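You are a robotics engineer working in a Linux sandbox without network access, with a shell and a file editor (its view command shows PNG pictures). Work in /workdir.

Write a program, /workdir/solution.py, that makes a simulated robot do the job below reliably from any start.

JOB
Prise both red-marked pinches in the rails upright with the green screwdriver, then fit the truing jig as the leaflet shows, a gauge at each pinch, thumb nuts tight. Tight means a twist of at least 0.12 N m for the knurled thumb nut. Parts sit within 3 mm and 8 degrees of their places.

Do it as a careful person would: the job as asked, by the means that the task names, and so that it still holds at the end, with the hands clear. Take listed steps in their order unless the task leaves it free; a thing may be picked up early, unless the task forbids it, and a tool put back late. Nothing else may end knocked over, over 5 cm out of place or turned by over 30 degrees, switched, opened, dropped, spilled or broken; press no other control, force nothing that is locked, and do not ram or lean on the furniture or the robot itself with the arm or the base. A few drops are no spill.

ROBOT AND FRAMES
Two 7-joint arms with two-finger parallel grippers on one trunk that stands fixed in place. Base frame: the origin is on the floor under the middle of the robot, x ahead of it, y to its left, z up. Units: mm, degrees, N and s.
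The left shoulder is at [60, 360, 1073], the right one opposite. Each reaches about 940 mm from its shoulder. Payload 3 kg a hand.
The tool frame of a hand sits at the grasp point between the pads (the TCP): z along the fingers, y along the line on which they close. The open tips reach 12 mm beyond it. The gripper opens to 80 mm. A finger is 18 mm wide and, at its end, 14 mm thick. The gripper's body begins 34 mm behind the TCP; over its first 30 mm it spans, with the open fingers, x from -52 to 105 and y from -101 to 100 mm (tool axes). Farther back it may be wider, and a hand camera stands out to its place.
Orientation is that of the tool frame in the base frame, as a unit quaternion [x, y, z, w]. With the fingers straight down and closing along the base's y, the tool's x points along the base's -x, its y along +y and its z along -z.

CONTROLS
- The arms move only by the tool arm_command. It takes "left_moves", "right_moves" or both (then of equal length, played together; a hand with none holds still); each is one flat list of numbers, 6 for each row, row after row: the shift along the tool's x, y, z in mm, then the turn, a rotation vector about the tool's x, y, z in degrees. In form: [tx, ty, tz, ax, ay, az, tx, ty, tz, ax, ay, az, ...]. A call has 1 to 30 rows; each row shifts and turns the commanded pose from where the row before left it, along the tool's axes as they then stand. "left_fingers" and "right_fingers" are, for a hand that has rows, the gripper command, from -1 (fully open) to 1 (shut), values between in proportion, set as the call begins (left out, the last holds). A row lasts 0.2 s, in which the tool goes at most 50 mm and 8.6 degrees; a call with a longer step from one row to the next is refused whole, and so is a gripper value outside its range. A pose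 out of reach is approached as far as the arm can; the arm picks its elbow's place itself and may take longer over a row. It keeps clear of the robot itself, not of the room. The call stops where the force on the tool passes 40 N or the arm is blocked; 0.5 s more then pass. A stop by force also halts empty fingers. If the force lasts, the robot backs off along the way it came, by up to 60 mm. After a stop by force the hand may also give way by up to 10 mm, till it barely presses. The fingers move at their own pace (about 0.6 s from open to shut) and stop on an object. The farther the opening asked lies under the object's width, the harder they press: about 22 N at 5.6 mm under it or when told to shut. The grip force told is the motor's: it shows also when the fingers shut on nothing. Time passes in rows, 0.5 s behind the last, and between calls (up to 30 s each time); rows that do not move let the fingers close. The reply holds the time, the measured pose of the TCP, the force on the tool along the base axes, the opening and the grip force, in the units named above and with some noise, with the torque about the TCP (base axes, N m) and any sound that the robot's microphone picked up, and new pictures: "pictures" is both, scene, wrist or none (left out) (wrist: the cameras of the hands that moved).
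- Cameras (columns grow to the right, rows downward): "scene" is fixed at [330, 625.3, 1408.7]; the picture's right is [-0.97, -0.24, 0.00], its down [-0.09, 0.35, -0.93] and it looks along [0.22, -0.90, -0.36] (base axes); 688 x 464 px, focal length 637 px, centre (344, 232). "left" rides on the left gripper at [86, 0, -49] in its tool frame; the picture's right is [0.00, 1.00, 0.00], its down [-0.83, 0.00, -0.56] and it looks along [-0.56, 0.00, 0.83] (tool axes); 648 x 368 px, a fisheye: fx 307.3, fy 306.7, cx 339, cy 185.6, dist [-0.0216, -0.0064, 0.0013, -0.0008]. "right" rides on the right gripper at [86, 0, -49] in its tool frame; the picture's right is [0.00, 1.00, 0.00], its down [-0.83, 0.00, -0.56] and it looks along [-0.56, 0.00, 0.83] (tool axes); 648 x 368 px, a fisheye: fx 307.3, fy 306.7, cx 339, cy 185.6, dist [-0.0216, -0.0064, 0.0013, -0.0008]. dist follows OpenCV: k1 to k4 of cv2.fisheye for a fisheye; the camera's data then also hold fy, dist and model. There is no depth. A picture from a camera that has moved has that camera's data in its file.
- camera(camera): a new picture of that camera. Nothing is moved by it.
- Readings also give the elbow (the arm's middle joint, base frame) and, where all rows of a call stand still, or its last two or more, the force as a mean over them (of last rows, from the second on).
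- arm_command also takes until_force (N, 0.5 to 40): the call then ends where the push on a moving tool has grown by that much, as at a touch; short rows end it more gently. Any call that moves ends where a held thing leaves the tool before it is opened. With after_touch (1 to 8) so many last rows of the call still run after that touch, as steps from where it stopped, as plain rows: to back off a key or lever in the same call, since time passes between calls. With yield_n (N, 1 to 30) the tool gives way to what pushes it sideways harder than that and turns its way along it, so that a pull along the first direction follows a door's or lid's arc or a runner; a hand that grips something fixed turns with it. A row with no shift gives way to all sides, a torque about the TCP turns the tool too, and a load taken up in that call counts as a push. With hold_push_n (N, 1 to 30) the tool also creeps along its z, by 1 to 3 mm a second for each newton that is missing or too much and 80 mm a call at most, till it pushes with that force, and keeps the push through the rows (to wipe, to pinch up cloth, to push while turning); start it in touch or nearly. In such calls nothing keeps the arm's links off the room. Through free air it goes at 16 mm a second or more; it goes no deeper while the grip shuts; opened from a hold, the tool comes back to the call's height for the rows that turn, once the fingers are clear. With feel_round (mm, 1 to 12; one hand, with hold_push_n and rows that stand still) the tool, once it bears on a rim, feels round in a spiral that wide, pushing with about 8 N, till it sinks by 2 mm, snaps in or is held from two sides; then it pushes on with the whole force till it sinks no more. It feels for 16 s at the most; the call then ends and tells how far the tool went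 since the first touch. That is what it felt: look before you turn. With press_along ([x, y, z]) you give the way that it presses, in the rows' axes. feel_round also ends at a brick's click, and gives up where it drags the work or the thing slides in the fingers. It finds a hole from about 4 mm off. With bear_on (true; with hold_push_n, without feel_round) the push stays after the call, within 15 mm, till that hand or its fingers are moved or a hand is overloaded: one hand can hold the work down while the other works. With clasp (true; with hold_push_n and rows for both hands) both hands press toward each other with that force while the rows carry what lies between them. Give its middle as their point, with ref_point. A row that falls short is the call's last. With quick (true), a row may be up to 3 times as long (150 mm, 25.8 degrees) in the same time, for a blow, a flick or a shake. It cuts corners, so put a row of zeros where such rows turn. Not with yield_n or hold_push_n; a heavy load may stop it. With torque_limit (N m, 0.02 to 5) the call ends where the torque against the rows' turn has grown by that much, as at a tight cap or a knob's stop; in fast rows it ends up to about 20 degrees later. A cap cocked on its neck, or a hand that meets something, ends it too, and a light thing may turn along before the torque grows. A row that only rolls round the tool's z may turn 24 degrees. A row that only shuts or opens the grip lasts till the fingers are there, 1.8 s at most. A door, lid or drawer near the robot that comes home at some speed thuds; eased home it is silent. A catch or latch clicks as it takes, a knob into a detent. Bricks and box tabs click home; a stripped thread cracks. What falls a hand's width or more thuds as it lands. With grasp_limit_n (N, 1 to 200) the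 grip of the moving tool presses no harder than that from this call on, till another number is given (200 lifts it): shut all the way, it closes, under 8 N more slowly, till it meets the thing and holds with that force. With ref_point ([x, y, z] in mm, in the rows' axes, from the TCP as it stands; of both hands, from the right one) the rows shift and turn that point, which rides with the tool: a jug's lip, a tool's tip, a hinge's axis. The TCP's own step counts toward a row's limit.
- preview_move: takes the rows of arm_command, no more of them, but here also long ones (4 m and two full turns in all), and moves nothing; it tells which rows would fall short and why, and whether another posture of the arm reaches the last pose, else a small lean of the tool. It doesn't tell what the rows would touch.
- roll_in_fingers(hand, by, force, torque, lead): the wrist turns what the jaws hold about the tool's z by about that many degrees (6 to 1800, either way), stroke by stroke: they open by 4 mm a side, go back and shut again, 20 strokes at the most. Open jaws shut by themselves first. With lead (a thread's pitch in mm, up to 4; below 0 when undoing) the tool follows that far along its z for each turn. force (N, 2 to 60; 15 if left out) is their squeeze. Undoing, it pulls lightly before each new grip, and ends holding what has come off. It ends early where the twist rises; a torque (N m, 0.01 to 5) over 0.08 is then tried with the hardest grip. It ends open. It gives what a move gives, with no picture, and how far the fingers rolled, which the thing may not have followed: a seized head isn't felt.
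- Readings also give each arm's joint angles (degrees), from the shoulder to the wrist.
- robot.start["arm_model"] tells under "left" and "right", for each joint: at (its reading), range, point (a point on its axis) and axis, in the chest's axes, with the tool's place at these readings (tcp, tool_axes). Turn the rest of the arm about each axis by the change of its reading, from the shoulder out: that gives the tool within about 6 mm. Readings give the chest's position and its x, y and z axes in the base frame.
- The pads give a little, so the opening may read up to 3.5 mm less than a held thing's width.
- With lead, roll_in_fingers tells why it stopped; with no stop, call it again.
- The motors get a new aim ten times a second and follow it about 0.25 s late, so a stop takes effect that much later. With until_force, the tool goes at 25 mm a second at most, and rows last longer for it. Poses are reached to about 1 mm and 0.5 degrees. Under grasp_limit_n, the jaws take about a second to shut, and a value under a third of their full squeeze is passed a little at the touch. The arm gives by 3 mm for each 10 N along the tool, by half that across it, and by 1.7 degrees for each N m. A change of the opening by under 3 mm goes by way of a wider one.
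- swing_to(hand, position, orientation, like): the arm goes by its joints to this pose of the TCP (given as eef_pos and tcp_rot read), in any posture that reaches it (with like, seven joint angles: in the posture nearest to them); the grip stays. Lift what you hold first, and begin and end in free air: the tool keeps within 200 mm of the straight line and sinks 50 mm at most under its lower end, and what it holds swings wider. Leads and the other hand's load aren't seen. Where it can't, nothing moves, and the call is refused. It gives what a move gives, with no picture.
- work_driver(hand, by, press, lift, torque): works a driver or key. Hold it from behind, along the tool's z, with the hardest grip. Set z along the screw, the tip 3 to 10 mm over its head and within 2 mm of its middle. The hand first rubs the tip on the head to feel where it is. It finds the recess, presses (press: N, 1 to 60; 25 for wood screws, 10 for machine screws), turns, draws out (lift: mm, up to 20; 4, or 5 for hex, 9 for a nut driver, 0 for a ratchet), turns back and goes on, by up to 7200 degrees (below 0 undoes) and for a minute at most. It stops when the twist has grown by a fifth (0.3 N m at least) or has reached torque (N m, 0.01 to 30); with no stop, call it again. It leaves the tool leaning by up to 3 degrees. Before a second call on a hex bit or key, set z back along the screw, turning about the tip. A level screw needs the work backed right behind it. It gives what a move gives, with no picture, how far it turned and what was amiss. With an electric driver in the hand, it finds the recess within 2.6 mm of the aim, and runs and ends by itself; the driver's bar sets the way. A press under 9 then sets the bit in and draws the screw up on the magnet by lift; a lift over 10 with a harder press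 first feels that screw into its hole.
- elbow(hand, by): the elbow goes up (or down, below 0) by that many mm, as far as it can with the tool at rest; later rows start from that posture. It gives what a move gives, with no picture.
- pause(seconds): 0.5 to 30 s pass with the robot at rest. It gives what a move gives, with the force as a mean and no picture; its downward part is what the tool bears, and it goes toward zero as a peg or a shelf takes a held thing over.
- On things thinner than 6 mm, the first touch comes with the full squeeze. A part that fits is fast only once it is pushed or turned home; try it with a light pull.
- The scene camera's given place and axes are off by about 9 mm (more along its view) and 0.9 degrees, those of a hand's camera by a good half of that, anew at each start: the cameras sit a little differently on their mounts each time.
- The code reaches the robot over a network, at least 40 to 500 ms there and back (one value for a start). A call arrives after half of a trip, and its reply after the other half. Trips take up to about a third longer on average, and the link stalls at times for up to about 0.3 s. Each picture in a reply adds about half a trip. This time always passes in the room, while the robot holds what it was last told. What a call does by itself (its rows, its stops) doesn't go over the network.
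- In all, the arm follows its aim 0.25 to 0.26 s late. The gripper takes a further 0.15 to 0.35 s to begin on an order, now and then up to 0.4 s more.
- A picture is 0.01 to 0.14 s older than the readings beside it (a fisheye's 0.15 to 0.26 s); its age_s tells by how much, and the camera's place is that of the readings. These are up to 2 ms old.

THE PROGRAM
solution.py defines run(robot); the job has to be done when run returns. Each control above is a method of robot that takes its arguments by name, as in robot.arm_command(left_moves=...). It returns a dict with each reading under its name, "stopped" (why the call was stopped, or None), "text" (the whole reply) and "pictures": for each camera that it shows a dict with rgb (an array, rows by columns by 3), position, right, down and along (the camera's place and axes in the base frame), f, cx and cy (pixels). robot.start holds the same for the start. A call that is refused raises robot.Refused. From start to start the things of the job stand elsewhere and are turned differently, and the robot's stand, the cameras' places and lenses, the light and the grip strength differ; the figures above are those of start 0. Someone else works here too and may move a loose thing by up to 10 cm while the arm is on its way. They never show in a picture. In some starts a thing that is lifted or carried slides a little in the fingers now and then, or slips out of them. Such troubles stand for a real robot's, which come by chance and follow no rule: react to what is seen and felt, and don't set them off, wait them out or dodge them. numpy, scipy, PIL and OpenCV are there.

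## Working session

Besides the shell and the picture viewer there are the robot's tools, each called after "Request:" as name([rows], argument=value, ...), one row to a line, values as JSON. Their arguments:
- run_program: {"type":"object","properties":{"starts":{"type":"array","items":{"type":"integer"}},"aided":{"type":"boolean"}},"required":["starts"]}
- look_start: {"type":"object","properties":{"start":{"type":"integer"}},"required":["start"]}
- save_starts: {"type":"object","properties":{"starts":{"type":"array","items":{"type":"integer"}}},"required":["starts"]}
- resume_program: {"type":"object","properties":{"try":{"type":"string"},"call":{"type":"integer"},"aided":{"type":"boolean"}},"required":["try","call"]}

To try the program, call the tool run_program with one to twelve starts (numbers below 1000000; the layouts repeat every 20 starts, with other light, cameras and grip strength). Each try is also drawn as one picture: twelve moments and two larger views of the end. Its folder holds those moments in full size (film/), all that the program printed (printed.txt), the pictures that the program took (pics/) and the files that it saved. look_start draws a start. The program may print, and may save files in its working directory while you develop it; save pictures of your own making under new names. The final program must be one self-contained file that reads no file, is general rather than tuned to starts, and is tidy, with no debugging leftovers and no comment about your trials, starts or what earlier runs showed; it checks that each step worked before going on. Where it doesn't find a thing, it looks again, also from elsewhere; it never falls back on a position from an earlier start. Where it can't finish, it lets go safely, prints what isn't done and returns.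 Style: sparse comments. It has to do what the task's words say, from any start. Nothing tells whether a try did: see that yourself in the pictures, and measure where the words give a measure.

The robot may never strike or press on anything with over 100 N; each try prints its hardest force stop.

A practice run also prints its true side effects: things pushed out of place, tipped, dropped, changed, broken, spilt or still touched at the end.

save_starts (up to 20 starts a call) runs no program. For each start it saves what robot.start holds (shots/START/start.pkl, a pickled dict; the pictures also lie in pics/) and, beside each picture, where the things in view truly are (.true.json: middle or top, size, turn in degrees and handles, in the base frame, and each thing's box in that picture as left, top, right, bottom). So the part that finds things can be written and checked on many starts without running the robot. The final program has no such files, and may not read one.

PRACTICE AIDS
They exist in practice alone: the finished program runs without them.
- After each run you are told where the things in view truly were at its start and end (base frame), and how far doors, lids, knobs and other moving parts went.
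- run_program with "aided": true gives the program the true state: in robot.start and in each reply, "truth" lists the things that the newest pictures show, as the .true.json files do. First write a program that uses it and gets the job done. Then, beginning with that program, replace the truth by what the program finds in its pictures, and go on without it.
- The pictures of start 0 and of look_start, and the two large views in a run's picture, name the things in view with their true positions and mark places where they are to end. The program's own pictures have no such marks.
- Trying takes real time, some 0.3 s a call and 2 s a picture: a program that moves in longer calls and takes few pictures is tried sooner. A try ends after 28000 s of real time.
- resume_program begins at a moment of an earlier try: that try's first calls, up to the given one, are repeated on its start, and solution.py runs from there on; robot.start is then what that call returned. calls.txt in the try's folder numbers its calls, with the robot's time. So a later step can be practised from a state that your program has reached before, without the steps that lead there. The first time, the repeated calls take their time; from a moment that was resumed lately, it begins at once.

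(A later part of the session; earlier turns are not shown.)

```bash
cd /workdir; cat src/d_arm.py src/e_cal.py
```

```text
# ---------------------------------------------------------------- arms

STILL = np.zeros(6)


class Arm:
    """One arm. Its load is the Part that it holds, with the pose in the tool frame."""

    def __init__(self, robot, side):
        self.robot, self.side = robot, side
        self.sign = 1 if side == 'left' else -1
        self.reading = robot.start
        self.shoulder = np.array(robot.start['arm_model'][side]['point'][0]) + robot.start['chest position']
        self.mount, self.balance = np.zeros(6), np.ones(3, np.float32)
        self.rest = Pose(self.shoulder + [270, 70 * self.sign, 227], DOWN)
        self.load = None

    def read(self, name):
        return np.array(self.reading[self.side + '_' + name], float)

    @property
    def tool(self):
        return Pose(self.read('eef_pos'), Rotation.from_quat(self.read('tcp_rot')).as_matrix())

    @property
    def opening(self):
        return float(self.read('opening'))

    @property
    def held(self):
        return self.tool @ self.load.pose

    def holding_at(self, pose):
        return pose @ self.load.pose.inverse()

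    def split(self, tool):
        """A pose as place, lean and yaw, the yaw wound as the last joint allows; and that joint's middle yaw."""
        lean = swing(-Z, tool.R[:, 2])
        yaw = heading(-(lean.T @ tool.R)[:, 0])
        middle = heading(tool.p - 207 * tool.R[:, 2] - self.shoulder) - 45 * self.sign
        return np.r_[tool.p, turn_vector(lean), middle + (yaw - middle + 180) % 360 - 180], middle

    def strain(self, tool):
        """Near 0 for an easy pose, over 1 for one that the arm can hardly take."""
        state, middle = self.split(tool)
        wrist = tool.local(self.shoulder) + 207 * Z
        reach = math.hypot(math.hypot(*wrist[:2]) - 88, wrist[2])
        return max((reach - 560) / 140, (330 - reach) / 110, (abs(state[6] - middle) - 105) / 45, 0)

    def effort(self, tool):
        """What it costs to go to the pose and to be there."""
        way = self.split(tool)[0] - self.split(self.tool)[0]
        return np.linalg.norm(way[:3]) / 300 + np.linalg.norm(way[3:]) / 120 + 3 * self.strain(tool) ** 2

    def forearm(self, tool):
        """About where the wrist and the middle of the forearm would be."""
        wrist = tool(88 * unit(tool.local(self.shoulder) * [1, 1, 0]) - 207 * Z)
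        line = 0.56 * (self.shoulder - wrist)
        up = unit(np.cross(line, np.cross(Z, line))) * math.sqrt(max(0.0, 393 ** 2 - line @ line))
        return wrist, wrist + 0.6 * (line + up)

    def gap(self, space, tool, limit, opening=None):
        """How far the hand, its load and the forearm would stay from everything."""
        boxes = np.vstack([BODY, finger_boxes(self.opening if opening is None else opening)])
        gap = min(space.gap(tool, boxes, limit), space.line_gap(*self.forearm(tool), 60 + limit) - 60)
        return min(gap, space.gap(tool @ self.load.pose, self.load.kind.boxes, limit)) if self.load else gap

    def points(self):
        hand = [self.tool(box_points(*box, 15)) for box in np.vstack([BODY, finger_boxes(self.opening)])]
        ball = 55 * unit(box_points([-1, -1, -1], [1, 1, 1], 0.7))
        forearm = [p + ball for p in np.linspace(self.forearm(self.tool)[0], self.read('elbow'), 8)]
        return np.vstack(hand + forearm + ([self.held(self.load.kind.cloud)] if self.load else []))

    def between(self, a, b, step=45.0, degrees=8.0):
        u, v = self.split(a)[0], self.split(b)[0]
        d = v - u
        n = math.ceil(max(np.linalg.norm(d[:3]) / step, 1.05 * np.linalg.norm(d[3:]) / degrees, 1e-3))
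        states = [u + d * (i + 1) / n for i in range(n)]
        return [Pose(s[:3], turn(s[3:6], 1) @ turn(Z, s[6]) @ DOWN) for s in states]

    def through(self, stops, **pace):
        return [p for a, b in zip([self.tool] + stops, stops) for p in self.between(a, b, **pace)]

    def rows(self, poses):
        return [np.r_[a.local(b.p), turn_vector(a.R.T @ b.R)] for a, b in zip([self.tool] + poses, poses)]

    def command(self, rows, **options):
        options[self.side + '_moves'] = [float(v) for row in rows for v in row]
        self.reading = self.robot.arm_command(**options)
        return self.reading['stopped']

    def follow(self, stops, still=2, step=45.0, degrees=8.0, **options):
        """Moves through the stops in straight lines, dwelling at corners; returns why it ended early, if it did."""
        poses = self.through([stop for stop in stops for _ in range(2)][:-1], step=step, degrees=degrees)
        while len(poses) + still > 30:
            count = min(30, len(poses) - 1)
            if self.command(self.rows(poses[:count]), **options):
                return self.reading['stopped']
            poses = self.between(self.tool, poses[count], step, degrees) + poses[count + 1:]
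        return self.command(self.rows(poses) + [STILL] * still, **options)

    def settle(self, tool, within=0.6, tries=5):
        """Goes to a nearby pose, and corrects until it is there."""
        for _ in range(tries):
            miss, twist = self.tool.p - tool.p, np.linalg.norm(turn_vector(self.tool.R.T @ tool.R))
            if max(np.hypot(*miss[:2]), abs(miss[2]) / 2, twist) < within or self.follow([tool], step=12, degrees=4):
                return

    def probe(self, tool, force=4):
        """Goes gently toward the pose; tells whether it touched something on the way."""
        return bool(self.follow([tool], still=1, step=4, until_force=force))

    def press(self, force, direction, rows=(STILL,) * 6, **options):
        return self.command(rows, hold_push_n=force, press_along=[float(v) for v in direction @ self.tool.R], **options)

    def grip(self, opening):
        self.command([STILL] * 5, **{self.side + '_fingers': float(np.clip(1 - opening / 40, -1, 1))})
        return self.opening

    def reaches(self, stops):
        rows = self.rows(self.through(stops, step=150, degrees=30)[:30])
        reply = self.robot.preview_move(**{self.side + '_moves': [float(v) for row in rows for v in row]})
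        return not any('would fall short' in key for key in reply)

    def shoot(self):
        return Shot(self.robot.camera(camera=self.side)['pictures'][self.side], self)


# ---------------------------------------------------------------- calibration

STRIPES = grid([-25, 25], [-85, 85], [0])


def yellowness(shot):
    return shot.rgb @ np.float32([0.5, 0.5, -1])


def stripe_spots(shot, plate):
    """Pairs of a stripe's middle on the plate and its pixel, for the stripes in plain view."""
    xs, ys = steps(-55, 55, 0.5), steps(-135, 135, 0.5)
    r, g, b = np.moveaxis(shot.plan(shot.rgb, plate, xs, ys), -1, 0)
    mask = ((r + g) / 2 - b > 0.13 * (r + g + b) + 8) & (g > 0.68 * r)
    _, _, stats, middles = cv2.connectedComponentsWithStats(mask.astype(np.uint8))
    for (_, _, length, width, area), (column, row) in zip(stats[1:], middles[1:]):
        spot = np.array([xs[0] + row / 2, ys[0] + column / 2, 0])
        stripe = STRIPES[np.argmin(np.linalg.norm(STRIPES - spot, axis=1))]
        if 68 < length < 96 and width < 24 and 600 < area < 1400:
            yield stripe, shot.project(plate(spot))


def stripe_edges(spread):
    along = [[s * (3 + spread), t, 0, s, 0, 0] for s in (-1, 1) for t in np.linspace(-17, 17, 7)]
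    ends = [[t, s * (20 + spread), 0, 0, s, 0] for s in (-1, 1) for t in (-1.5, 0, 1.5)]
    edges = np.array(along + ends)
    return (STRIPES[:, None] + edges[:, :3]).reshape(-1, 3), np.tile(edges[:, 3:], (4, 1))


def measure_stripes(shot, plate):
    """Where the stripes' edges truly lie in the picture: which were seen, pixels and normals."""
    P, N = stripe_edges(0)
    uv = shot.project(plate(P))
    t = unit(shot.project(plate(P + 0.1 * np.cross(N, Z))) - uv)
    n = np.c_[t[:, 1], -t[:, 0]]
    n *= np.sign(((shot.project(plate(P + 0.1 * N)) - uv) * n).sum(1))[:, None]
    across = uv[:, None] + np.linspace(-3.5, 3.5, 29)[:, None] * n[:, None]
    v = sample(yellowness(shot), across)
    inner, outer = v[:, :3].mean(1), v[:, -3:].mean(1)
    shift = ((v.mean(1) - outer) / np.maximum(inner - outer, 1) - 0.5) * 7.25
    seen = (inner > 35) & (outer < -0.06 * inner) & (np.abs(shift) < 2) & shot.shows(plate(P))
    return seen, uv + n * shift[:, None], n


def calibrate(shots, plate):
    """Fits the cameras' mounts and the plate's pose to the plate's yellow stripes."""
    arms = list(dict.fromkeys(s.arm for s in shots))
    x = np.r_[plate.p, heading(plate.R[:, 0]), 0, np.concatenate([a.mount for a in arms])]

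    def seen_at(x, shot, points):
        mount = x[5:].reshape(-1, 6)[arms.index(shot.arm)]
        return shot.project(flat_pose(*x[:4])(points), shot.mounted(mount))

    def spot_errors(x):
        return [seen_at(x, s, stripe) - uv for s, stripe, uv in found]

    def edge_errors(x):
        P = stripe_edges(x[4])[0]
        return [((seen_at(x, s, P) - uv) * n).sum(1)[seen] for s, seen, uv, n in found]

    for errors in (spot_errors, spot_errors, edge_errors, edge_errors):
        if errors is spot_errors:
            found = [(s, *pair) for s in shots for pair in stripe_spots(s, plate)]
        else:
            found = [(s, *measure_stripes(s, plate)) for s in shots]
        prior = np.r_[0, 0, 0, 0, 1, np.tile([0.03] * 3 + [0.5] * 3, len(arms))]
        fit = least_squares(lambda x: np.concatenate(errors(x) + [x * prior]), x, loss='soft_l1', f_scale=0.3)
        x, plate = fit.x, flat_pose(*fit.x[:4])
        for arm, mount in zip(arms, x[5:].reshape(-1, 6)):
            arm.mount = mount
        for shot in shots:
            shot.remount()
    views = [sum(s.arm is arm and seen.sum() > 15 for s, seen, _, _ in found) for arm in arms]
    return plate, min(views) >= 4 and np.median(np.abs(fit.fun)) < 0.3


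def balance_colours(arm, shots, plate):
    """Takes the colour cast out of an arm's pictures, by the grey of the mat round the plate."""
    mat = plate(grid([-120, -95, -70, 70], steps(-140, 140, 10), [-12]))
    shots = [shot for shot in shots if shot.arm is arm]
    seen = np.vstack([sample(shot.rgb, shot.project(mat[shot.worth(mat) > 0])) for shot in shots]) + 1
    arm.balance = np.float32(np.median(seen.mean(1, keepdims=True) / seen, 0))
    for shot in shots:
        shot.maps = {}
```

```bash
cd /workdir; cat src/f_shape.py src/g_things.py
```

```text
# ---------------------------------------------------------------- shapes and their fit to pictures

class Shape:
    """Samples of a thing's edges (point, tangent, two face normals, rounded) and coloured faces.

    outline names a colour that must end at the thing's outline.
    """

    def __init__(self, outline=None):
        self.lines = np.zeros((0, 13), np.float32)
        self.faces, self.outline = {}, outline

    def line(self, P, T, A, B, rounded=False):
        rows = np.hstack([*np.broadcast_arrays(P, T, A, B), np.full((len(P), 1), rounded)])
        self.lines = np.vstack([self.lines, rows]).astype(np.float32)

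    def face(self, colour, P, N, weight=1.0):
        rows = np.hstack([*np.broadcast_arrays(P, N), np.full((len(P), 1), weight)])
        self.faces[colour] = np.vstack([self.faces.get(colour, rows[:0]), rows]).astype(np.float32)

    def circle(self, radius, z, up, count, middle=(0, 0), outer=False):
        out = spokes(count)
        self.line(out * radius + [*middle, z], np.cross(Z, out), Z * up, out if outer else Z * up)

    def drum(self, radius, low, high, count, colour, bevel=0.0):
        out = spokes(count)
        for z, up in ((low, -1), (high, 1)):
            self.circle(radius - bevel, z, up, count, outer=True)
        for z in (0.7 * low + 0.3 * high, 0.3 * low + 0.7 * high):
            self.line(out * radius + Z * z, Z, out @ turn(Z, 180 / count), out @ turn(Z, -180 / count), True)
        self.face(colour, out[::2] * radius + Z * (low + high) / 2, out[::2])

    def box(self, low, high, step, colour, hidden=None, paint=None):
        """A box, less its side whose normal is hidden; paint is the spacing of its colour samples."""
        bounds, E = np.array([low, high], float), np.eye(3)
        inner = lambda k, gap: (lambda v: (v[1:] + v[:-1]) / 2)(steps(*bounds[:, k], gap))
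        sides = [(k, s, E[k] * (2 * s - 1)) for k in range(3) for s in (0, 1)]
        sides = [side for side in sides if hidden is None or side[2] @ hidden < 1]
        for (i, s, A), (j, t, B) in itertools.combinations(sides, 2):
            if i != j:
                k = 3 - i - j
                self.line(E[i] * bounds[s, i] + E[j] * bounds[t, j] + np.outer(inner(k, step), E[k]), E[k], A, B)
        for i, s, N in sides:
            self.face(colour, grid(*[[bounds[s, i]] if k == i else inner(k, paint or 2 * step) for k in range(3)]), N)

    def fit(self, p, R, shots, blur=0):
        """For each pose, how well edges and colours agree with the shots, each from 0 to 1."""
        totals = np.zeros((6, len(p)))
        P, T, A, B, rounded = np.split(self.lines, [3, 6, 9, 12], axis=1)
        for shot in shots:
            Q = (shot.eye.R.T @ R).astype(np.float32)
            t = shot.eye.local(p).astype(np.float32)
            eye = -np.einsum('hi,hij->hj', t, Q)
            facing = lambda P, N: eye @ N.T - (P * N).sum(1) > 0
            moved = lambda V: (Q.reshape(-1, 3) @ V.T).reshape(len(p), 3, -1).transpose(0, 2, 1)
            a, b = facing(P, A), facing(P, B)
            h, k = np.nonzero(np.where(rounded.T > 0, a ^ b, a | b))
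            points = moved(P)[h, k] + t[h]
            uv = shot.pixels(points)
            dx, dy = (shot.pixels(points + 0.5 * moved(T)[h, k]) - uv).T
            c, s = sample(shot.edges(blur), uv).T
            length = dx * dx + dy * dy + 1e-9
            weight = np.sqrt(length)
            totals[0] += np.bincount(h, weight * (c * (dy * dy - dx * dx) - 2 * s * dx * dy) / length, len(p))
            totals[1] += np.bincount(h, weight, len(p))
            for colour, rows in self.faces.items():
                h, k = np.nonzero(facing(rows[:, :3], rows[:, 3:6]))
                value = sample(shot.colour(colour), shot.pixels(moved(rows[:, :3])[h, k] + t[h])) / 255
                totals[2] += np.bincount(h, value * rows[k, 6], len(p))
                totals[3] += np.bincount(h, np.maximum(rows[k, 6], 0), len(p))
            if self.outline:
                h, k = np.nonzero(a ^ b)
                value = sample(shot.colour(self.outline), shot.pixels(moved(P + 3.5 * unit(A + B))[h, k] + t[h])) / 255
                totals[4] += np.bincount(h, value, len(p))
                totals[5] += np.bincount(h, None, len(p))
        edge, inside, outside = totals[::2] / (totals[1::2] + 1e-6)
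        return edge, inside - outside

    def score(self, p, R, shots, blur=0):
        parts = [self.fit(p[i:i + 1500], R[i:i + 1500], shots, blur) for i in range(0, len(p), 1500)]
        edge, colour = np.hstack(parts)
        return edge + 0.6 * (colour - 1)

    def refine(self, pose, shots, spread, blurs=(2, 2, 1, 1, 1, 0, 0, 0, 0, 0), count=120, axes=np.eye(3)):
        """Climbs from the pose to a better one; spread is the first step along and about each of the axes."""
        random = np.random.default_rng(0)
        mean, scatter = np.zeros(6), np.diag(np.square(spread, dtype=float))
        poses = lambda D: (pose.p + D[:, :3] @ axes.T, turn(D[:, 3:] @ axes.T, 1) @ pose.R)
        for blur in blurs:
            D = random.multivariate_normal(np.zeros(6), scatter, count)
            best = D[np.argsort(-self.score(*poses(mean + D), shots, blur))[:count // 8]]
            mean, scatter = mean + best.mean(0), 0.3 * scatter + 0.7 * best.T @ best / len(best)
        p, R = poses(mean[None])
        return self.score(p, R, shots)[0], Pose(p[0], R[0])

    def search(self, places, turns, shots, spread, tries=3, blur=2):
        """The best fit that grows from any of the places in any of the turns."""
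        p, R = np.repeat(places, len(turns), 0), np.tile(turns, (len(places), 1, 1))
        scores = self.score(p, R, shots, blur).reshape(len(places), len(turns))
        starts = [Pose(places[scores[:, k].argmax()], turns[k]) for k in np.argsort(-scores.max(0))[:tries]]
        fits = [self.refine(s, shots, spread, (blur, 2, 1, 1, 0), 80) for s in starts]
        return self.refine(max(fits, key=lambda f: f[0])[1], shots, np.array(spread) / 3, (1, 0, 0, 0, 0, 0))


def yaw_turns(angles):
    return np.array([turn(Z, a) for a in angles])


# ---------------------------------------------------------------- the things of the job
# The plate's frame has its origin on top of the plate, midway between the studs, and y along the rails.

MAT = -12.0
RAIL_TOP = 17.5
STUD_TOP = 47.0
STUDS = np.array([[-23.0, 0, 0], [23.0, 0, 0]])
PINCH = 85.0
BOARD = np.array([85.0, 68.0, 19.0])
TRAY = np.array([222.0, 332.0, 10.5])
POST = np.array([18.5, 18.5, 103.0])
DRIVER_LENGTH, SHAFT_LENGTH = 205.0, 90.0


def halo(shape, colour, half, z, gap, step):
    """Samples round a rectangle where its colour should have ended."""
    P = box_points([-half[0] - gap, -half[1] - gap, z], [half[0] + gap, half[1] + gap, z], step)
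    shape.face(colour, P[(np.abs(P[:, :2]) > half[:2]).any(1)], Z, -1)


def plate_shape():
    shape = Shape()
    shape.box([-45, -140, MAT], [45, 140, 0], 25, 'blue', -Z, 300)
    shape.faces.clear()
    shape.face('blue', grid([-37, 37], steps(-130, 130, 20), [0]), Z)
    halo(shape, 'blue', np.array([45, 140]), MAT, 14, 30)
    return shape


def board_shape():
    shape = Shape()
    shape.box(BOARD * [-1, -1, 0], BOARD, 12, 'wood', -Z, 25)
    halo(shape, 'wood', BOARD, BOARD[2], 20, 30)
    return shape


def tray_shape():
    shape = Shape()
    for k, s in itertools.product((0, 1), (-1, 1)):
        out, along = np.eye(3)[k] * s, np.eye(3)[1 - k]
        P = out * TRAY[k] + np.outer(steps(-TRAY[1 - k], TRAY[1 - k], 15), along)
        shape.line(P, along, -out, -out)
        shape.line(P + 8 * out + TRAY[2] * Z, along, Z, Z)
        shape.face('green', P + 4 * out + TRAY[2] * Z, Z)
    return shape


def leaflet_sheet(up, across):
    u = grid(up, across)
    return np.c_[u[:, 0] * 193 / 328, u[:, 1], u[:, 0] * 265 / 328]


def leaflet_shape():
    """The sheet on its easel; the origin is the middle of its foot."""
    shape, rise = Shape(), leaflet_sheet([1.0], [0.0])[0]
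    front = np.cross(rise, Y)
    shape.line(leaflet_sheet([2.0], steps(-205, 205, 15)), Y, Z, Z)
    shape.line(leaflet_sheet(steps(10, 150, 15), [-210, 210]), rise, front, front)
    shape.face('white', leaflet_sheet([6.0], steps(-200, 200, 20)), front)
    shape.face('white', leaflet_sheet(steps(10, 130, 20), [-205, 205]), front)
    shape.face('white', leaflet_sheet([0.0], steps(-200, 200, 20)) - 12 * X, Z, -1)
    shape.face('white', leaflet_sheet(steps(0, 40, 8), [-225, 225]), Z, -1)
    return shape


def handle_on(shape, z):
    out = spokes(8) @ turn(Z, 22.5)
    for level in steps(50, 100, 8):
        shape.line(out * 15 + Z * (z + level), Z, out @ turn(Z, 22.5), out @ turn(Z, -22.5), True)
    for level in (15, 40, 65, 90, 105):
        shape.face('green', spokes(8) * 10 + Z * (z + level), spokes(8))


def stand_shape():
    """The stand with the screwdriver in it; the origin is on the mat."""
    shape = Shape()
    shape.box(POST * [-1, -1, 0] + 6 * Z, POST, 10, 'wood', -Z)
    shape.line(np.vstack([grid([30], steps(-25, 25, 10), [6]), grid([-30], steps(-25, 25, 10), [6])]), Y, Z, Z)
    shape.line(np.vstack([grid(steps(-25, 25, 10), [30], [6]), grid(steps(-25, 25, 10), [-30], [6])]), X, Z, Z)
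    handle_on(shape, 98)
    return shape


class Kind:
    """A kind of part. Its frame lies in the middle of what the fingers grip, with z up when it is fitted."""

    def __init__(self, name, count, half, colour, least, hole=0.0, bevel=0.0):
        self.name, self.count, self.half, self.least = name, count, np.array(half, float), least
        self.round, self.boxes = half[0] == half[1], np.array([[-self.half, self.half]])
        self.shape = Shape(colour if colour in ('brass', 'red') else None)
        x, y, z = half
        if self.round:
            self.shape.drum(x, -z, z, 24, colour, bevel)
            for up in (-1, 1):
                self.shape.circle(hole, z * up, up, 16)
            self.cloud = drum_points(x, -z, z)
        else:
            self.cloud = box_points(-self.half, self.half, 2.5)

    def paint_ends(self, colour, radius):
        for up in (-1, 1):
            self.shape.face(colour, spokes(12) * radius + Z * up * self.half[2], Z * up)


def make_kinds():
    spacer = Kind('spacer', 4, (10, 10, 4), 'black', 0.28, 6.0, 0.25)
    spacer.paint_ends('black', 8.1)

    nut = Kind('thumb nut', 2, (11, 11, 7.5), 'brass', 0.05, 4.5, 0.6)
    nut.paint_ends('brass', 7.7)

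    roller = Kind('roller', 2, (17.5, 17.5, 5.5), 'steel', 0.3, 6.0)
    roller.paint_ends('red', 11.8)
    roller.paint_ends('red', 12.2)
    for radius, up in itertools.product((9.0, 14.0), (-1, 1)):
        roller.shape.circle(radius, 5.5 * up, up, 20)

    gauge = Kind('gauge', 2, (20, 8, 7), 'brass', 0.17)
    gauge.shape.box([-19.7, -7.7, -6.3], [19.7, 7.7, 7.1], 4, 'brass')
    tongue = Shape()
    tongue.box([-19.7, -2.8, -19.7], [19.7, 2.8, -7], 4, 'brass', Z)
    for rows in (tongue.lines[:, 6:9], tongue.lines[:, 9:12], tongue.faces['brass'][:, 3:6]):
        rows[:, 2] -= 0.8 * np.abs(rows[:, 1])
    gauge.shape.lines = np.vstack([gauge.shape.lines, tongue.lines])
    gauge.shape.face('brass', tongue.faces['brass'][:, :3], tongue.faces['brass'][:, 3:6])
    gauge.boxes = np.vstack([gauge.boxes, [([-20, -3, -20], [20, 3, -7])]])
    gauge.cloud = np.vstack([box_points(*box, 2.5) for box in gauge.boxes])

    bridge = Kind('bridge', 1, (36, 12, 4.5), 'red', 0.4)
    for up, side in itertools.product((-1, 1), (-1, 1)):
        bridge.shape.line(grid(steps(-27, 27, 4), [12 * side], [4.5 * up]), X, Z * up, Y * side)
        bridge.shape.line(grid([36 * side], [-3, 0, 3], [4.5 * up]), Y, Z * up, X * side)
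        bridge.shape.circle(4.4, 4.5 * up, up, 12, (23 * side, 0))
        bridge.shape.face('red', grid([-32, -14, -5, 5, 14, 32], [6 * side], [4.5 * up]), Z * up)
        bridge.shape.face('red', grid(up * np.array([6, 18]), [12 * side], [0]), Y * side)
    return spacer, roller, nut, gauge, bridge


def make_driver():
    """The screwdriver's frame lies at its tip, with z up the shaft and x across the blade."""
    driver = Kind('screwdriver', 1, (15, 15, DRIVER_LENGTH / 2), 'green', 0.1)
    driver.boxes = np.array([([-4, -4, 0], [4, 4, SHAFT_LENGTH]), ([-14, -14, SHAFT_LENGTH], [14, 14, DRIVER_LENGTH])])
    driver.cloud = np.vstack([box_points(*box, 3) for box in driver.boxes])
    driver.shape, out = Shape(), spokes(24)
    for z in steps(28, SHAFT_LENGTH - 5, 5):
        driver.shape.line(out * 3.5 + Z * z, Z, out @ turn(Z, 7.5), out @ turn(Z, -7.5), True)
    for x, y in grid([-1, 1], [-1, 1]):
        z = steps(1, 19, 2)
        edge = np.c_[np.full(len(z), 4 * x), y * (0.5 + z * 2.5 / 22), z]
        driver.shape.line(edge, unit(edge[1] - edge[0]), X * x, Y * y, True)
    driver.shape.line(grid([-2.5, 0, 2.5], [0], [0]), X, Y, -Y)
    handle_on(driver.shape, SHAFT_LENGTH)
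    return driver


KINDS = SPACER, ROLLER, NUT, GAUGE, BRIDGE = make_kinds()
DRIVER = make_driver()


class Part:
    def __init__(self, kind, pose, score=0.0):
        self.kind, self.pose, self.score = kind, pose, score
        self.fitted, self.steady, self.width = False, 0, 0.0

    def points(self):
        return self.pose(self.kind.cloud)
```

```bash
cd /workdir; cat src/h_site.py src/i_bench.py
```

```text
# ---------------------------------------------------------------- the work place

def plate_points():
    boxes = [([-45, -140, MAT], [45, 140, 0]), ([-10, -132, 0], [10, 132, 3]), ([-5, -132, 0], [5, 132, RAIL_TOP]),
             ([-18.5, PINCH - 21, 0], [-6, PINCH + 21, 17]), ([6, -PINCH - 21, 0], [18.5, 21 - PINCH, 17])]
    stud = np.vstack([drum_points(5.7, 0, 27), drum_points(4, 27, STUD_TOP)])
    screws = [drum_points(4, 0, 1) + p for p in grid([-33, 33], [-128, 128], [0])]
    return np.vstack([box_points(*b, 2.5) for b in boxes] + [stud + p for p in STUDS] + screws)


def board_points():
    pegs = [(5, -63, y) for y in (-49, -16.3, 16.3, 49)] + [(r, x, y) for r, x in ((5, -20.5), (3, 22)) for y in (-35, 35)]
    return np.vstack([box_points(BOARD * [-1, -1, 0], BOARD, 2.5)] +
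                     [drum_points(r, 0, 6) + [x, y, BOARD[2]] for r, x, y in pegs])


def tray_points():
    x, y, z = TRAY
    return np.vstack([box_points(*b, 3) * [s, s, 1] for s in (-1, 1)
                      for b in (([x, -y, 0], [x + 8, y, z]), ([-x, y, 0], [x, y + 8, z]))])


def leaflet_points():
    sheet = leaflet_sheet(steps(0, 328, 6), steps(-211, 211, 6))
    back = [grid(steps(0, 200, 6), steps(-211, 211, 6), [6]), grid([200], steps(-211, 211, 8), steps(0, 260, 8))]
    return np.vstack([sheet] + back)


def stand_points():
    return np.vstack([box_points([-30, -30, 0], [30, 30, 6], 2.5), box_points(POST * [-1, -1, 0], POST, 3)])


CLOUDS = {'plate': plate_points(), 'board': board_points(), 'tray': tray_points(),
          'leaflet': leaflet_points(), 'stand': stand_points(), 'driver': DRIVER.cloud}
SHAPES = {'plate': plate_shape(), 'board': board_shape(), 'tray': tray_shape(),
          'leaflet': leaflet_shape(), 'stand': stand_shape()}
STOWED = Pose([0, 0, 8])


class Site:
    """What is known of the bench: the poses of its fixed things, and the parts."""

    def __init__(self):
        self.fixed, self.parts = {}, []

    @property
    def plate(self):
        return self.fixed['plate']

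    @property
    def floor(self):
        return self.plate.p[2] + MAT

    def points(self, without=None):
        clouds = [pose(CLOUDS[name]) for name, pose in self.fixed.items()]
        return np.vstack(clouds + [part.points() for part in self.parts if part is not without])

    def level(self, points):
        """The height of the flat support under the points."""
        on = lambda name, half: (np.abs(self.fixed[name].local(points)[..., :2]) < half).all(-1)
        return self.floor - MAT * on('plate', [45, 140]) + BOARD[2] * on('board', BOARD[:2])

    def spots(self, step, inset=8):
        """Places all over the supports, where a part might lie."""
        x, y = TRAY[:2] - inset
        P = self.fixed['tray'](grid(steps(-x, x, step), steps(-y, y, step), [0]))
        behind = self.fixed['leaflet'].local(P)
        P = P[(behind[:, 0] < 0) | (np.abs(behind[:, 1]) > 210)]
        P[:, 2] = self.level(P)
        return P


# ---------------------------------------------------------------- finding the parts

def best_views(shots, point, count, size=15):
    around = point + size * np.vstack([spokes(4), [0, 0, 0]])
    worths = np.array([shot.worth(around).min() for shot in shots])
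    return [shots[i] for i in np.argsort(-worths)[:count] if worths[i] > 0]


def votes(shots, places, measure):
    """The mean of measure(shot, places) over the shots, each by its worth."""
    total, weight = np.zeros(len(places)), np.full(len(places), 0.2)
    for shot in shots:
        worth = shot.worth(places)
        seen = worth > 0.1
        if seen.any():
            total[seen] += worth[seen] * measure(shot, places[seen])
            weight[seen] += worth[seen]
    return total / weight


def peaks(places, values, least, apart, count):
    order = np.argsort(-values)[:(values > least).sum()]
    while len(order) and count:
        yield places[order[0]]
        order, count = order[np.linalg.norm(places[order, :2] - places[order[0], :2], axis=1) > apart], count - 1


def colour_votes(shots, places, colour):
    patch = 6 * np.vstack([spokes(6), [0, 0, 0]])
    return votes(shots, places, lambda shot, P: sample(shot.colour(colour), shot.project(P[:, None] + patch)).mean(1) / 255)


def ring_votes(shots, places, turns):
    probe = Shape()
    for radius, up, count in ((10, 1, 12), (6, 1, 8), (10, -1, 12), (6, -1, 8)):
        probe.circle(radius, 4 * up, up, count)
        probe.face('black', spokes(2) * 8 + 4 * up * Z, Z * up)
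    return np.max([votes(shots, places, lambda shot, P: probe.score(P, np.tile(R, (len(P), 1, 1)), [shot], 1))
                   for R in turns], 0)


def blob_middle(places, values, start, radius):
    for _ in range(5):
        near = np.linalg.norm(places[:, :2] - start[:2], axis=1) < radius
        start = np.average(places[near], 0, values[near] ** 2 + 1e-9)
    return start


def tilts(angle, count, sweep=360):
    return [turn(Z, a) @ turn(X, angle) for a in np.arange(count) * sweep / count]


def leans(angle):
    return [turn(axis, angle) for axis in spokes(8)]


def rests(kind, on_board):
    """The ways in which a part can lie on a flat support: its turns, and the height of its middle."""
    if kind.round:
        return [(tilts(0, 1), kind.half[2]), (tilts(90, 12, 180), kind.half[0])]
    if kind is BRIDGE:
        return [(tilts(0, 18, 180), kind.half[2]), (tilts(90, 18, 180), kind.half[1])]
    upright = tilts(0, 18, 180)
    return [(upright, 20), (tilts(90, 30), 8), (tilts(180, 18, 180), 7)] + ([(upright, 7)] if on_board else [])


def fit_part(site, kind, near, shots, reach=6):
    """The part of this kind that best explains what the shots show near the point."""
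    places = near + grid(steps(-reach, reach, 3), steps(-reach, reach, 3), [0])
    places[:, 2] = site.level(places)
    fits = [kind.shape.search(places + Z * height, np.array(turns), shots, [1.5, 1.5, 0, 0, 0, 5], 2)
            for turns, height in rests(kind, places[:, 2].max() > site.plate.p[2] + 1)]
    score, pose = max(fits, key=lambda fit: fit[0])
    turns = [pose.R] + (tilts(20, 6) + tilts(40, 10) + tilts(65, 12) if kind.round else [R @ pose.R for R in leans(25)])
    places = np.vstack([places + Z * (kind.half[2] + z) for z in (3, 8, 13, 18)])
    free, leaning = kind.shape.search(places, np.array(turns), shots, [1.5, 1.5, 2, 6, 6, 5])
    return Part(kind, leaning, free) if free > score + (0.05 if kind.round else 0.12) else Part(kind, pose, score)


def clash(a, b):
    near = b.pose.local(a.pose(a.kind.cloud * 0.6))
    return box_distance(near, -0.7 * b.kind.half, 0.7 * b.kind.half).min() < 0


def find_parts(site, shots, wanted, spots, on_edge=False):
    """Adds the parts that the shots show over the spots, as far as their kinds are wanted and not complete."""
    short = lambda kind: kind in wanted and sum(part.kind is kind for part in site.parts) < kind.count

    def follow_up(places, values, least, kinds):
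        for peak in peaks(places, values, least, 12, 25):
            if any(np.linalg.norm((part.points() - peak)[:, :2], axis=1).min() < 7 for part in site.parts):
                continue
            for kind in kinds:
                middle = peak if kind is SPACER else blob_middle(places, values, peak, kind.half[0] + 4)
                views = best_views(shots, middle, 3, kind.half[0])
                part = short(kind) and len(views) > 1 and fit_part(site, kind, middle, views)
                if part and part.score > kind.least and not any(clash(part, other) for other in site.parts):
                    site.parts.append(part)
                    break

    coarse = spots[::2]
    places = np.vstack([coarse + 9 * Z, coarse + 22 * Z])
    for colour, least, kinds in (('red', 0.3, (BRIDGE, ROLLER)), ('brass', 0.5, (GAUGE, NUT))):
        if any(map(short, kinds)):
            follow_up(places, colour_votes(shots, places, colour), least, kinds)
    for turns, height in [(tilts(0, 1), 4)] + [(tilts(90, 6, 180), 10)] * on_edge:
        if short(SPACER):
            follow_up(spots + height * Z, ring_votes(shots, spots + height * Z, turns), 0.22, [SPACER])


# ---------------------------------------------------------------- getting about and looking

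# For the left arm: the point on the plate to aim at, the hand's yaw, pitch and roll, and the distance.
CALIBRATION_VIEWS = [(30, 80, 30, -10, 0, 200), (-60, 120, 0, 10, -25, 260), (-60, -80, -60, -10, -25, 230),
                     (-60, 0, -150, -20, 0, 200), (-30, 120, -150, 45, 0, 230), (-60, -120, -200, 34, 25, 230)]


def view_turn(ray, yaw):
    """The hand's turn at this yaw that has the camera look against the ray, if there is one."""
    forward, aside, up = ray @ turn(Z, yaw)
    pitch = 26 + math.degrees(math.atan2(forward, up))
    return hand_turn(yaw, min(pitch, 40)) if abs(aside) < 0.55 and -55 < pitch < 57 else None


class Bench(Site):
    def __init__(self, robot):
        super().__init__()
        self.arms = self.left, self.right = Arm(robot, 'left'), Arm(robot, 'right')
        self.surveyed, self.failed, self.last_seen = False, [], {}

    def forget(self, part):
        self.parts.remove(part)
        self.last_seen[part.kind] = part.pose.p

    def other(self, arm):
        return self.right if arm is self.left else self.left

    def space(self, arm=None, without=None):
        """The obstacles, with the hand that isn't the given arm's. Till the survey is over, all stay well above."""
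        points = [self.points(without)] + ([self.other(arm).points()] if arm else [])
        return Space(np.vstack(points), self.floor + (0 if self.surveyed else 45))

    def routes(self, arm, goal):
        """Clear ways to the goal: straight up, across, perhaps nearer to the robot, and straight down."""
        space, ends = self.space(arm), (arm.tool, goal)
        lowest, farthest = min(end.p[2] for end in ends), max(end.p[0] for end in ends)
        for rise, pull in sorted(grid([0, 30, 60, 100, 150, 210, 280, 340], [0, 90, 180]), key=sum):
            raised = [end.shifted(Z * max(0, lowest + rise - end.p[2])) for end in ends]
            stops = [raised[0], *[end.shifted(X * min(0, farthest - pull - end.p[0])) for end in raised], raised[1]]
            path = [pose for a, b in zip(stops, stops[1:]) for pose in arm.between(a, b, 20, 8)]
            if all(arm.strain(pose) < 1.15 and arm.gap(space, pose, 14) >= 14 for pose in path[::-1]):
                yield [b for a, b in zip([ends[0]] + stops, stops + [goal]) if not np.allclose(a([X, Y]), b([X, Y]))]

    def go(self, arm, goal):
        for stops in itertools.islice(self.routes(arm, goal), 5):
            if not stops or arm.reaches(stops):
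                stopped = stops and arm.follow(stops, still=3, step=30 if arm.load else 45)
                note('go', arm.side, len(stops), stopped) if stopped else None
                return not stopped and np.linalg.norm(arm.tool.p - goal.p) < 12
        note('no route', arm.side, goal.p - self.plate.p, arm.strain(goal))
        return False

    def park(self, arm):
        if np.linalg.norm(arm.tool.p - arm.rest.p) > 20 and not self.go(arm, arm.rest):
            arm.follow([arm.tool.shifted(Z * max(0, arm.rest.p[2] - arm.tool.p[2])), arm.rest], step=20)

    def use(self, arm):
        self.park(self.other(arm))
        return arm

    def nearer_arm(self, point):
        return min(self.arms, key=lambda arm: np.linalg.norm(point - arm.shoulder))

    def look(self, arm, point, taken=(), slants=(28,), distances=(150, 200), without=None):
        """A picture of the point, from another side than those taken, or None."""
        space, blockers, now = self.space(arm), self.space(arm, without), arm.split(arm.tool)[0][6]
        options = []
        for rank, slant in enumerate(slants):
            for ray in [turn(Z, a) @ turn(Y, slant) @ Z for a in range(0, 360, 30 if slant else 360)]:
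                cost = rank + 6 * (1 - blockers.line_gap(point + 20 * ray, point + distances[0] * ray, 14) / 14)
                cost += sum(6 * ramp(unit(shot.eye.p - point) @ ray, 0.65, 0.95) for shot in taken)
                for yaw, distance in grid(now + np.arange(-180, 180, 30), distances):
                    R = view_turn(ray, yaw)
                    if R is not None:
                        tool = Pose(point + distance * ray - R @ LENS, R)
                        options.append((cost + distance / 50 + arm.effort(tool), tool))
        tools = (tool for _, tool in sorted(options, key=lambda option: option[0]))
        free = (tool for tool in tools if arm.strain(tool) < 0.95 and arm.gap(space, tool, 15, 80) >= 15)
        for tool in itertools.islice(free, 6):
            if self.go(arm, tool):
                return arm.shoot()

    def looks(self, arm, point, count, taken=(), **how):
        shots = list(taken)
        for _ in range(count):
            shots += filter(None, [self.look(arm, point, shots, **how)])
        return shots

    def overview(self):
        """Finds the plate, the leaflet and the stand roughly, from high above."""
        for x, y, pitch in ((370, 0, 15), (400, 120, 0), (300, -120, 25)):
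            shots = []
            for arm, side in ((self.right, -260), (self.left, 130)):
                self.other(arm).follow([self.other(arm).rest] if arm is self.left or y else [self.left.tool])
                arm.follow([Pose([arm.shoulder[0] + x, side + y, arm.rest.p[2]], hand_turn(0, pitch))], still=3)
                shots.append(arm.shoot())
            places = grid(steps(300, 750, 15), steps(-300, 250, 15), arm.rest.p[2] - steps(250, 410, 40))
            scores = [self.locate('plate', places, yaw_turns(steps(-30, 30, 15)), shots, 15)]
            on_mat = lambda xs, ys: self.plate(grid(xs, ys, [MAT]))
            turns = self.plate.R @ yaw_turns(steps(-20, 20, 5))
            scores.append(self.locate('leaflet', on_mat(steps(50, 230, 8), steps(-150, 150, 12)), turns, shots))
            scores.append(self.locate('stand', on_mat(steps(-140, 300, 8), steps(-350, 320, 8)), turns[4:5], shots))
            note('overview', np.round(scores, 2), self.plate.p)
            if min(scores) > -0.15:
                self.fixed['driver'] = self.fixed['stand'] @ STOWED
                return shots
        raise Trouble('the plate, the leaflet and the screwdriver were not all found')

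    def locate(self, name, places, turns, shots, height_doubt=0):
        score, self.fixed[name] = SHAPES[name].search(places, turns, shots, [6, 6, height_doubt, 0, 0, 4])
        return score

    def relocate(self, name, shots, doubt):
        pose = Pose([*self.fixed[name].p[:2], self.floor], self.fixed[name].R)
        score, self.fixed[name] = SHAPES[name].refine(pose, shots, [doubt, doubt, 0, 0, 0, doubt / 3])
        return score

    def calibrate(self, arm, shots):
        """Adds views of the plate to the shots, and fits the plate and the cameras to them."""
        for attempt in range(3):
            for x, y, yaw, pitch, roll, distance in CALIBRATION_VIEWS:
                R = turn(Z, (yaw + 15 * attempt) * arm.sign) @ turn(X, roll * arm.sign) @ hand_turn(0, pitch)
                tool = Pose(self.plate([x, y * arm.sign, 0]) - R @ (GAZE * distance + LENS), R)
                if arm.gap(self.space(arm), tool, 20) >= 20 and self.go(arm, tool):
                    shots.append(arm.shoot())
            stripes, good = calibrate([shot for shot in shots if shot.arm is arm or shot.arm.mount.any()], self.plate)
            note('calibrate', arm.side, good, stripes.p, heading(stripes.R[:, 0]), arm.mount)
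            if good:
                self.fixed['plate'] = stripes.shifted(-0.8 * Z)
                return balance_colours(arm, shots, self.plate)
        raise Trouble('the %s camera could not be calibrated on the plate' % arm.side)

    def sweep(self, arms, spots, **how):
        """Pictures from above of all the spots that are nearer to one of these arms."""
        shots = []
        for arm in arms:
            left = [spot for spot in spots if self.nearer_arm(spot - 60 * Y) is arm]
            while left:
                spot = left.pop(np.argmin(np.linalg.norm(np.array(left) - arm.tool.p, axis=1)))
                shots += self.looks(self.use(arm), spot, 1, **{'slants': (0, 20), 'distances': (210, 260), **how})
        return shots

    def survey(self):
        """Finds the fixed things exactly, and the parts."""
        shots = self.overview()
        self.calibrate(self.left, shots)
        on_mat = lambda xs, ys: self.plate(grid(xs, ys, [MAT]))
        self.locate('tray', on_mat(steps(0, 160, 5), steps(-100, 60, 5)), self.plate.R[None], shots[1:])
        self.locate('board', on_mat(steps(-80, 220, 10), steps(-300, 250, 10)),
                    self.plate.R @ yaw_turns(steps(-20, 20, 10)), shots[:2])
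        views = self.looks(self.left, self.fixed['stand'](110 * Z), 3, slants=(40,), distances=(230, 280))
        scores = [self.relocate('stand', views, 5), self.relocate('leaflet', shots[1:], 5)]
        self.fixed['driver'] = self.fixed['stand'] @ STOWED
        shots += self.sweep([self.left], self.spots(125, 40))
        self.calibrate(self.use(self.right), shots)
        shots += self.sweep([self.right], self.spots(125, 40))
        scores += [self.relocate('stand', views, 1), self.relocate('leaflet', shots, 2), self.relocate('tray', shots, 3),
                   self.relocate('board', best_views(shots, self.fixed['board'].p, 5, 70), 5)]
        self.fixed['driver'], self.surveyed = self.fixed['stand'] @ STOWED, True
        note('fixed', np.round(scores, 2), {n: (self.plate.local(p.p), round(heading(p.R[:, 0]), 1)) for n, p in self.fixed.items()})
        find_parts(self, shots, KINDS, self.spots(2.2))
        report(self, shots)

    def search(self, kind, around):
        """Looks for a missing part: first round where it was, then everywhere."""
        count = len(self.parts)
        for radius, slant in ((0, 25), (130, 0), (1000, 0), (1000, 25)):
            spots, aims = self.spots(2.2), self.spots(90 if radius < 200 else 110, 30)
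            near = lambda P, limit: P[np.linalg.norm((P - around)[:, :2], axis=1) < limit]
            if radius:
                shots = self.sweep(self.arms, near(aims, radius), slants=(slant, 20))
            else:
                shots = self.looks(self.use(self.nearer_arm(around - 60 * Y)), around, 3, distances=(210, 260))
            find_parts(self, shots, [kind], near(spots, radius + 110), radius > 0)
            note('search', kind.name, radius, len(shots), [(self.plate.local(p.pose.p), round(p.score, 2)) for p in self.parts[count:]])
            if len(self.parts) > count:
                return
        raise Trouble('a %s was not found' % kind.name)
```

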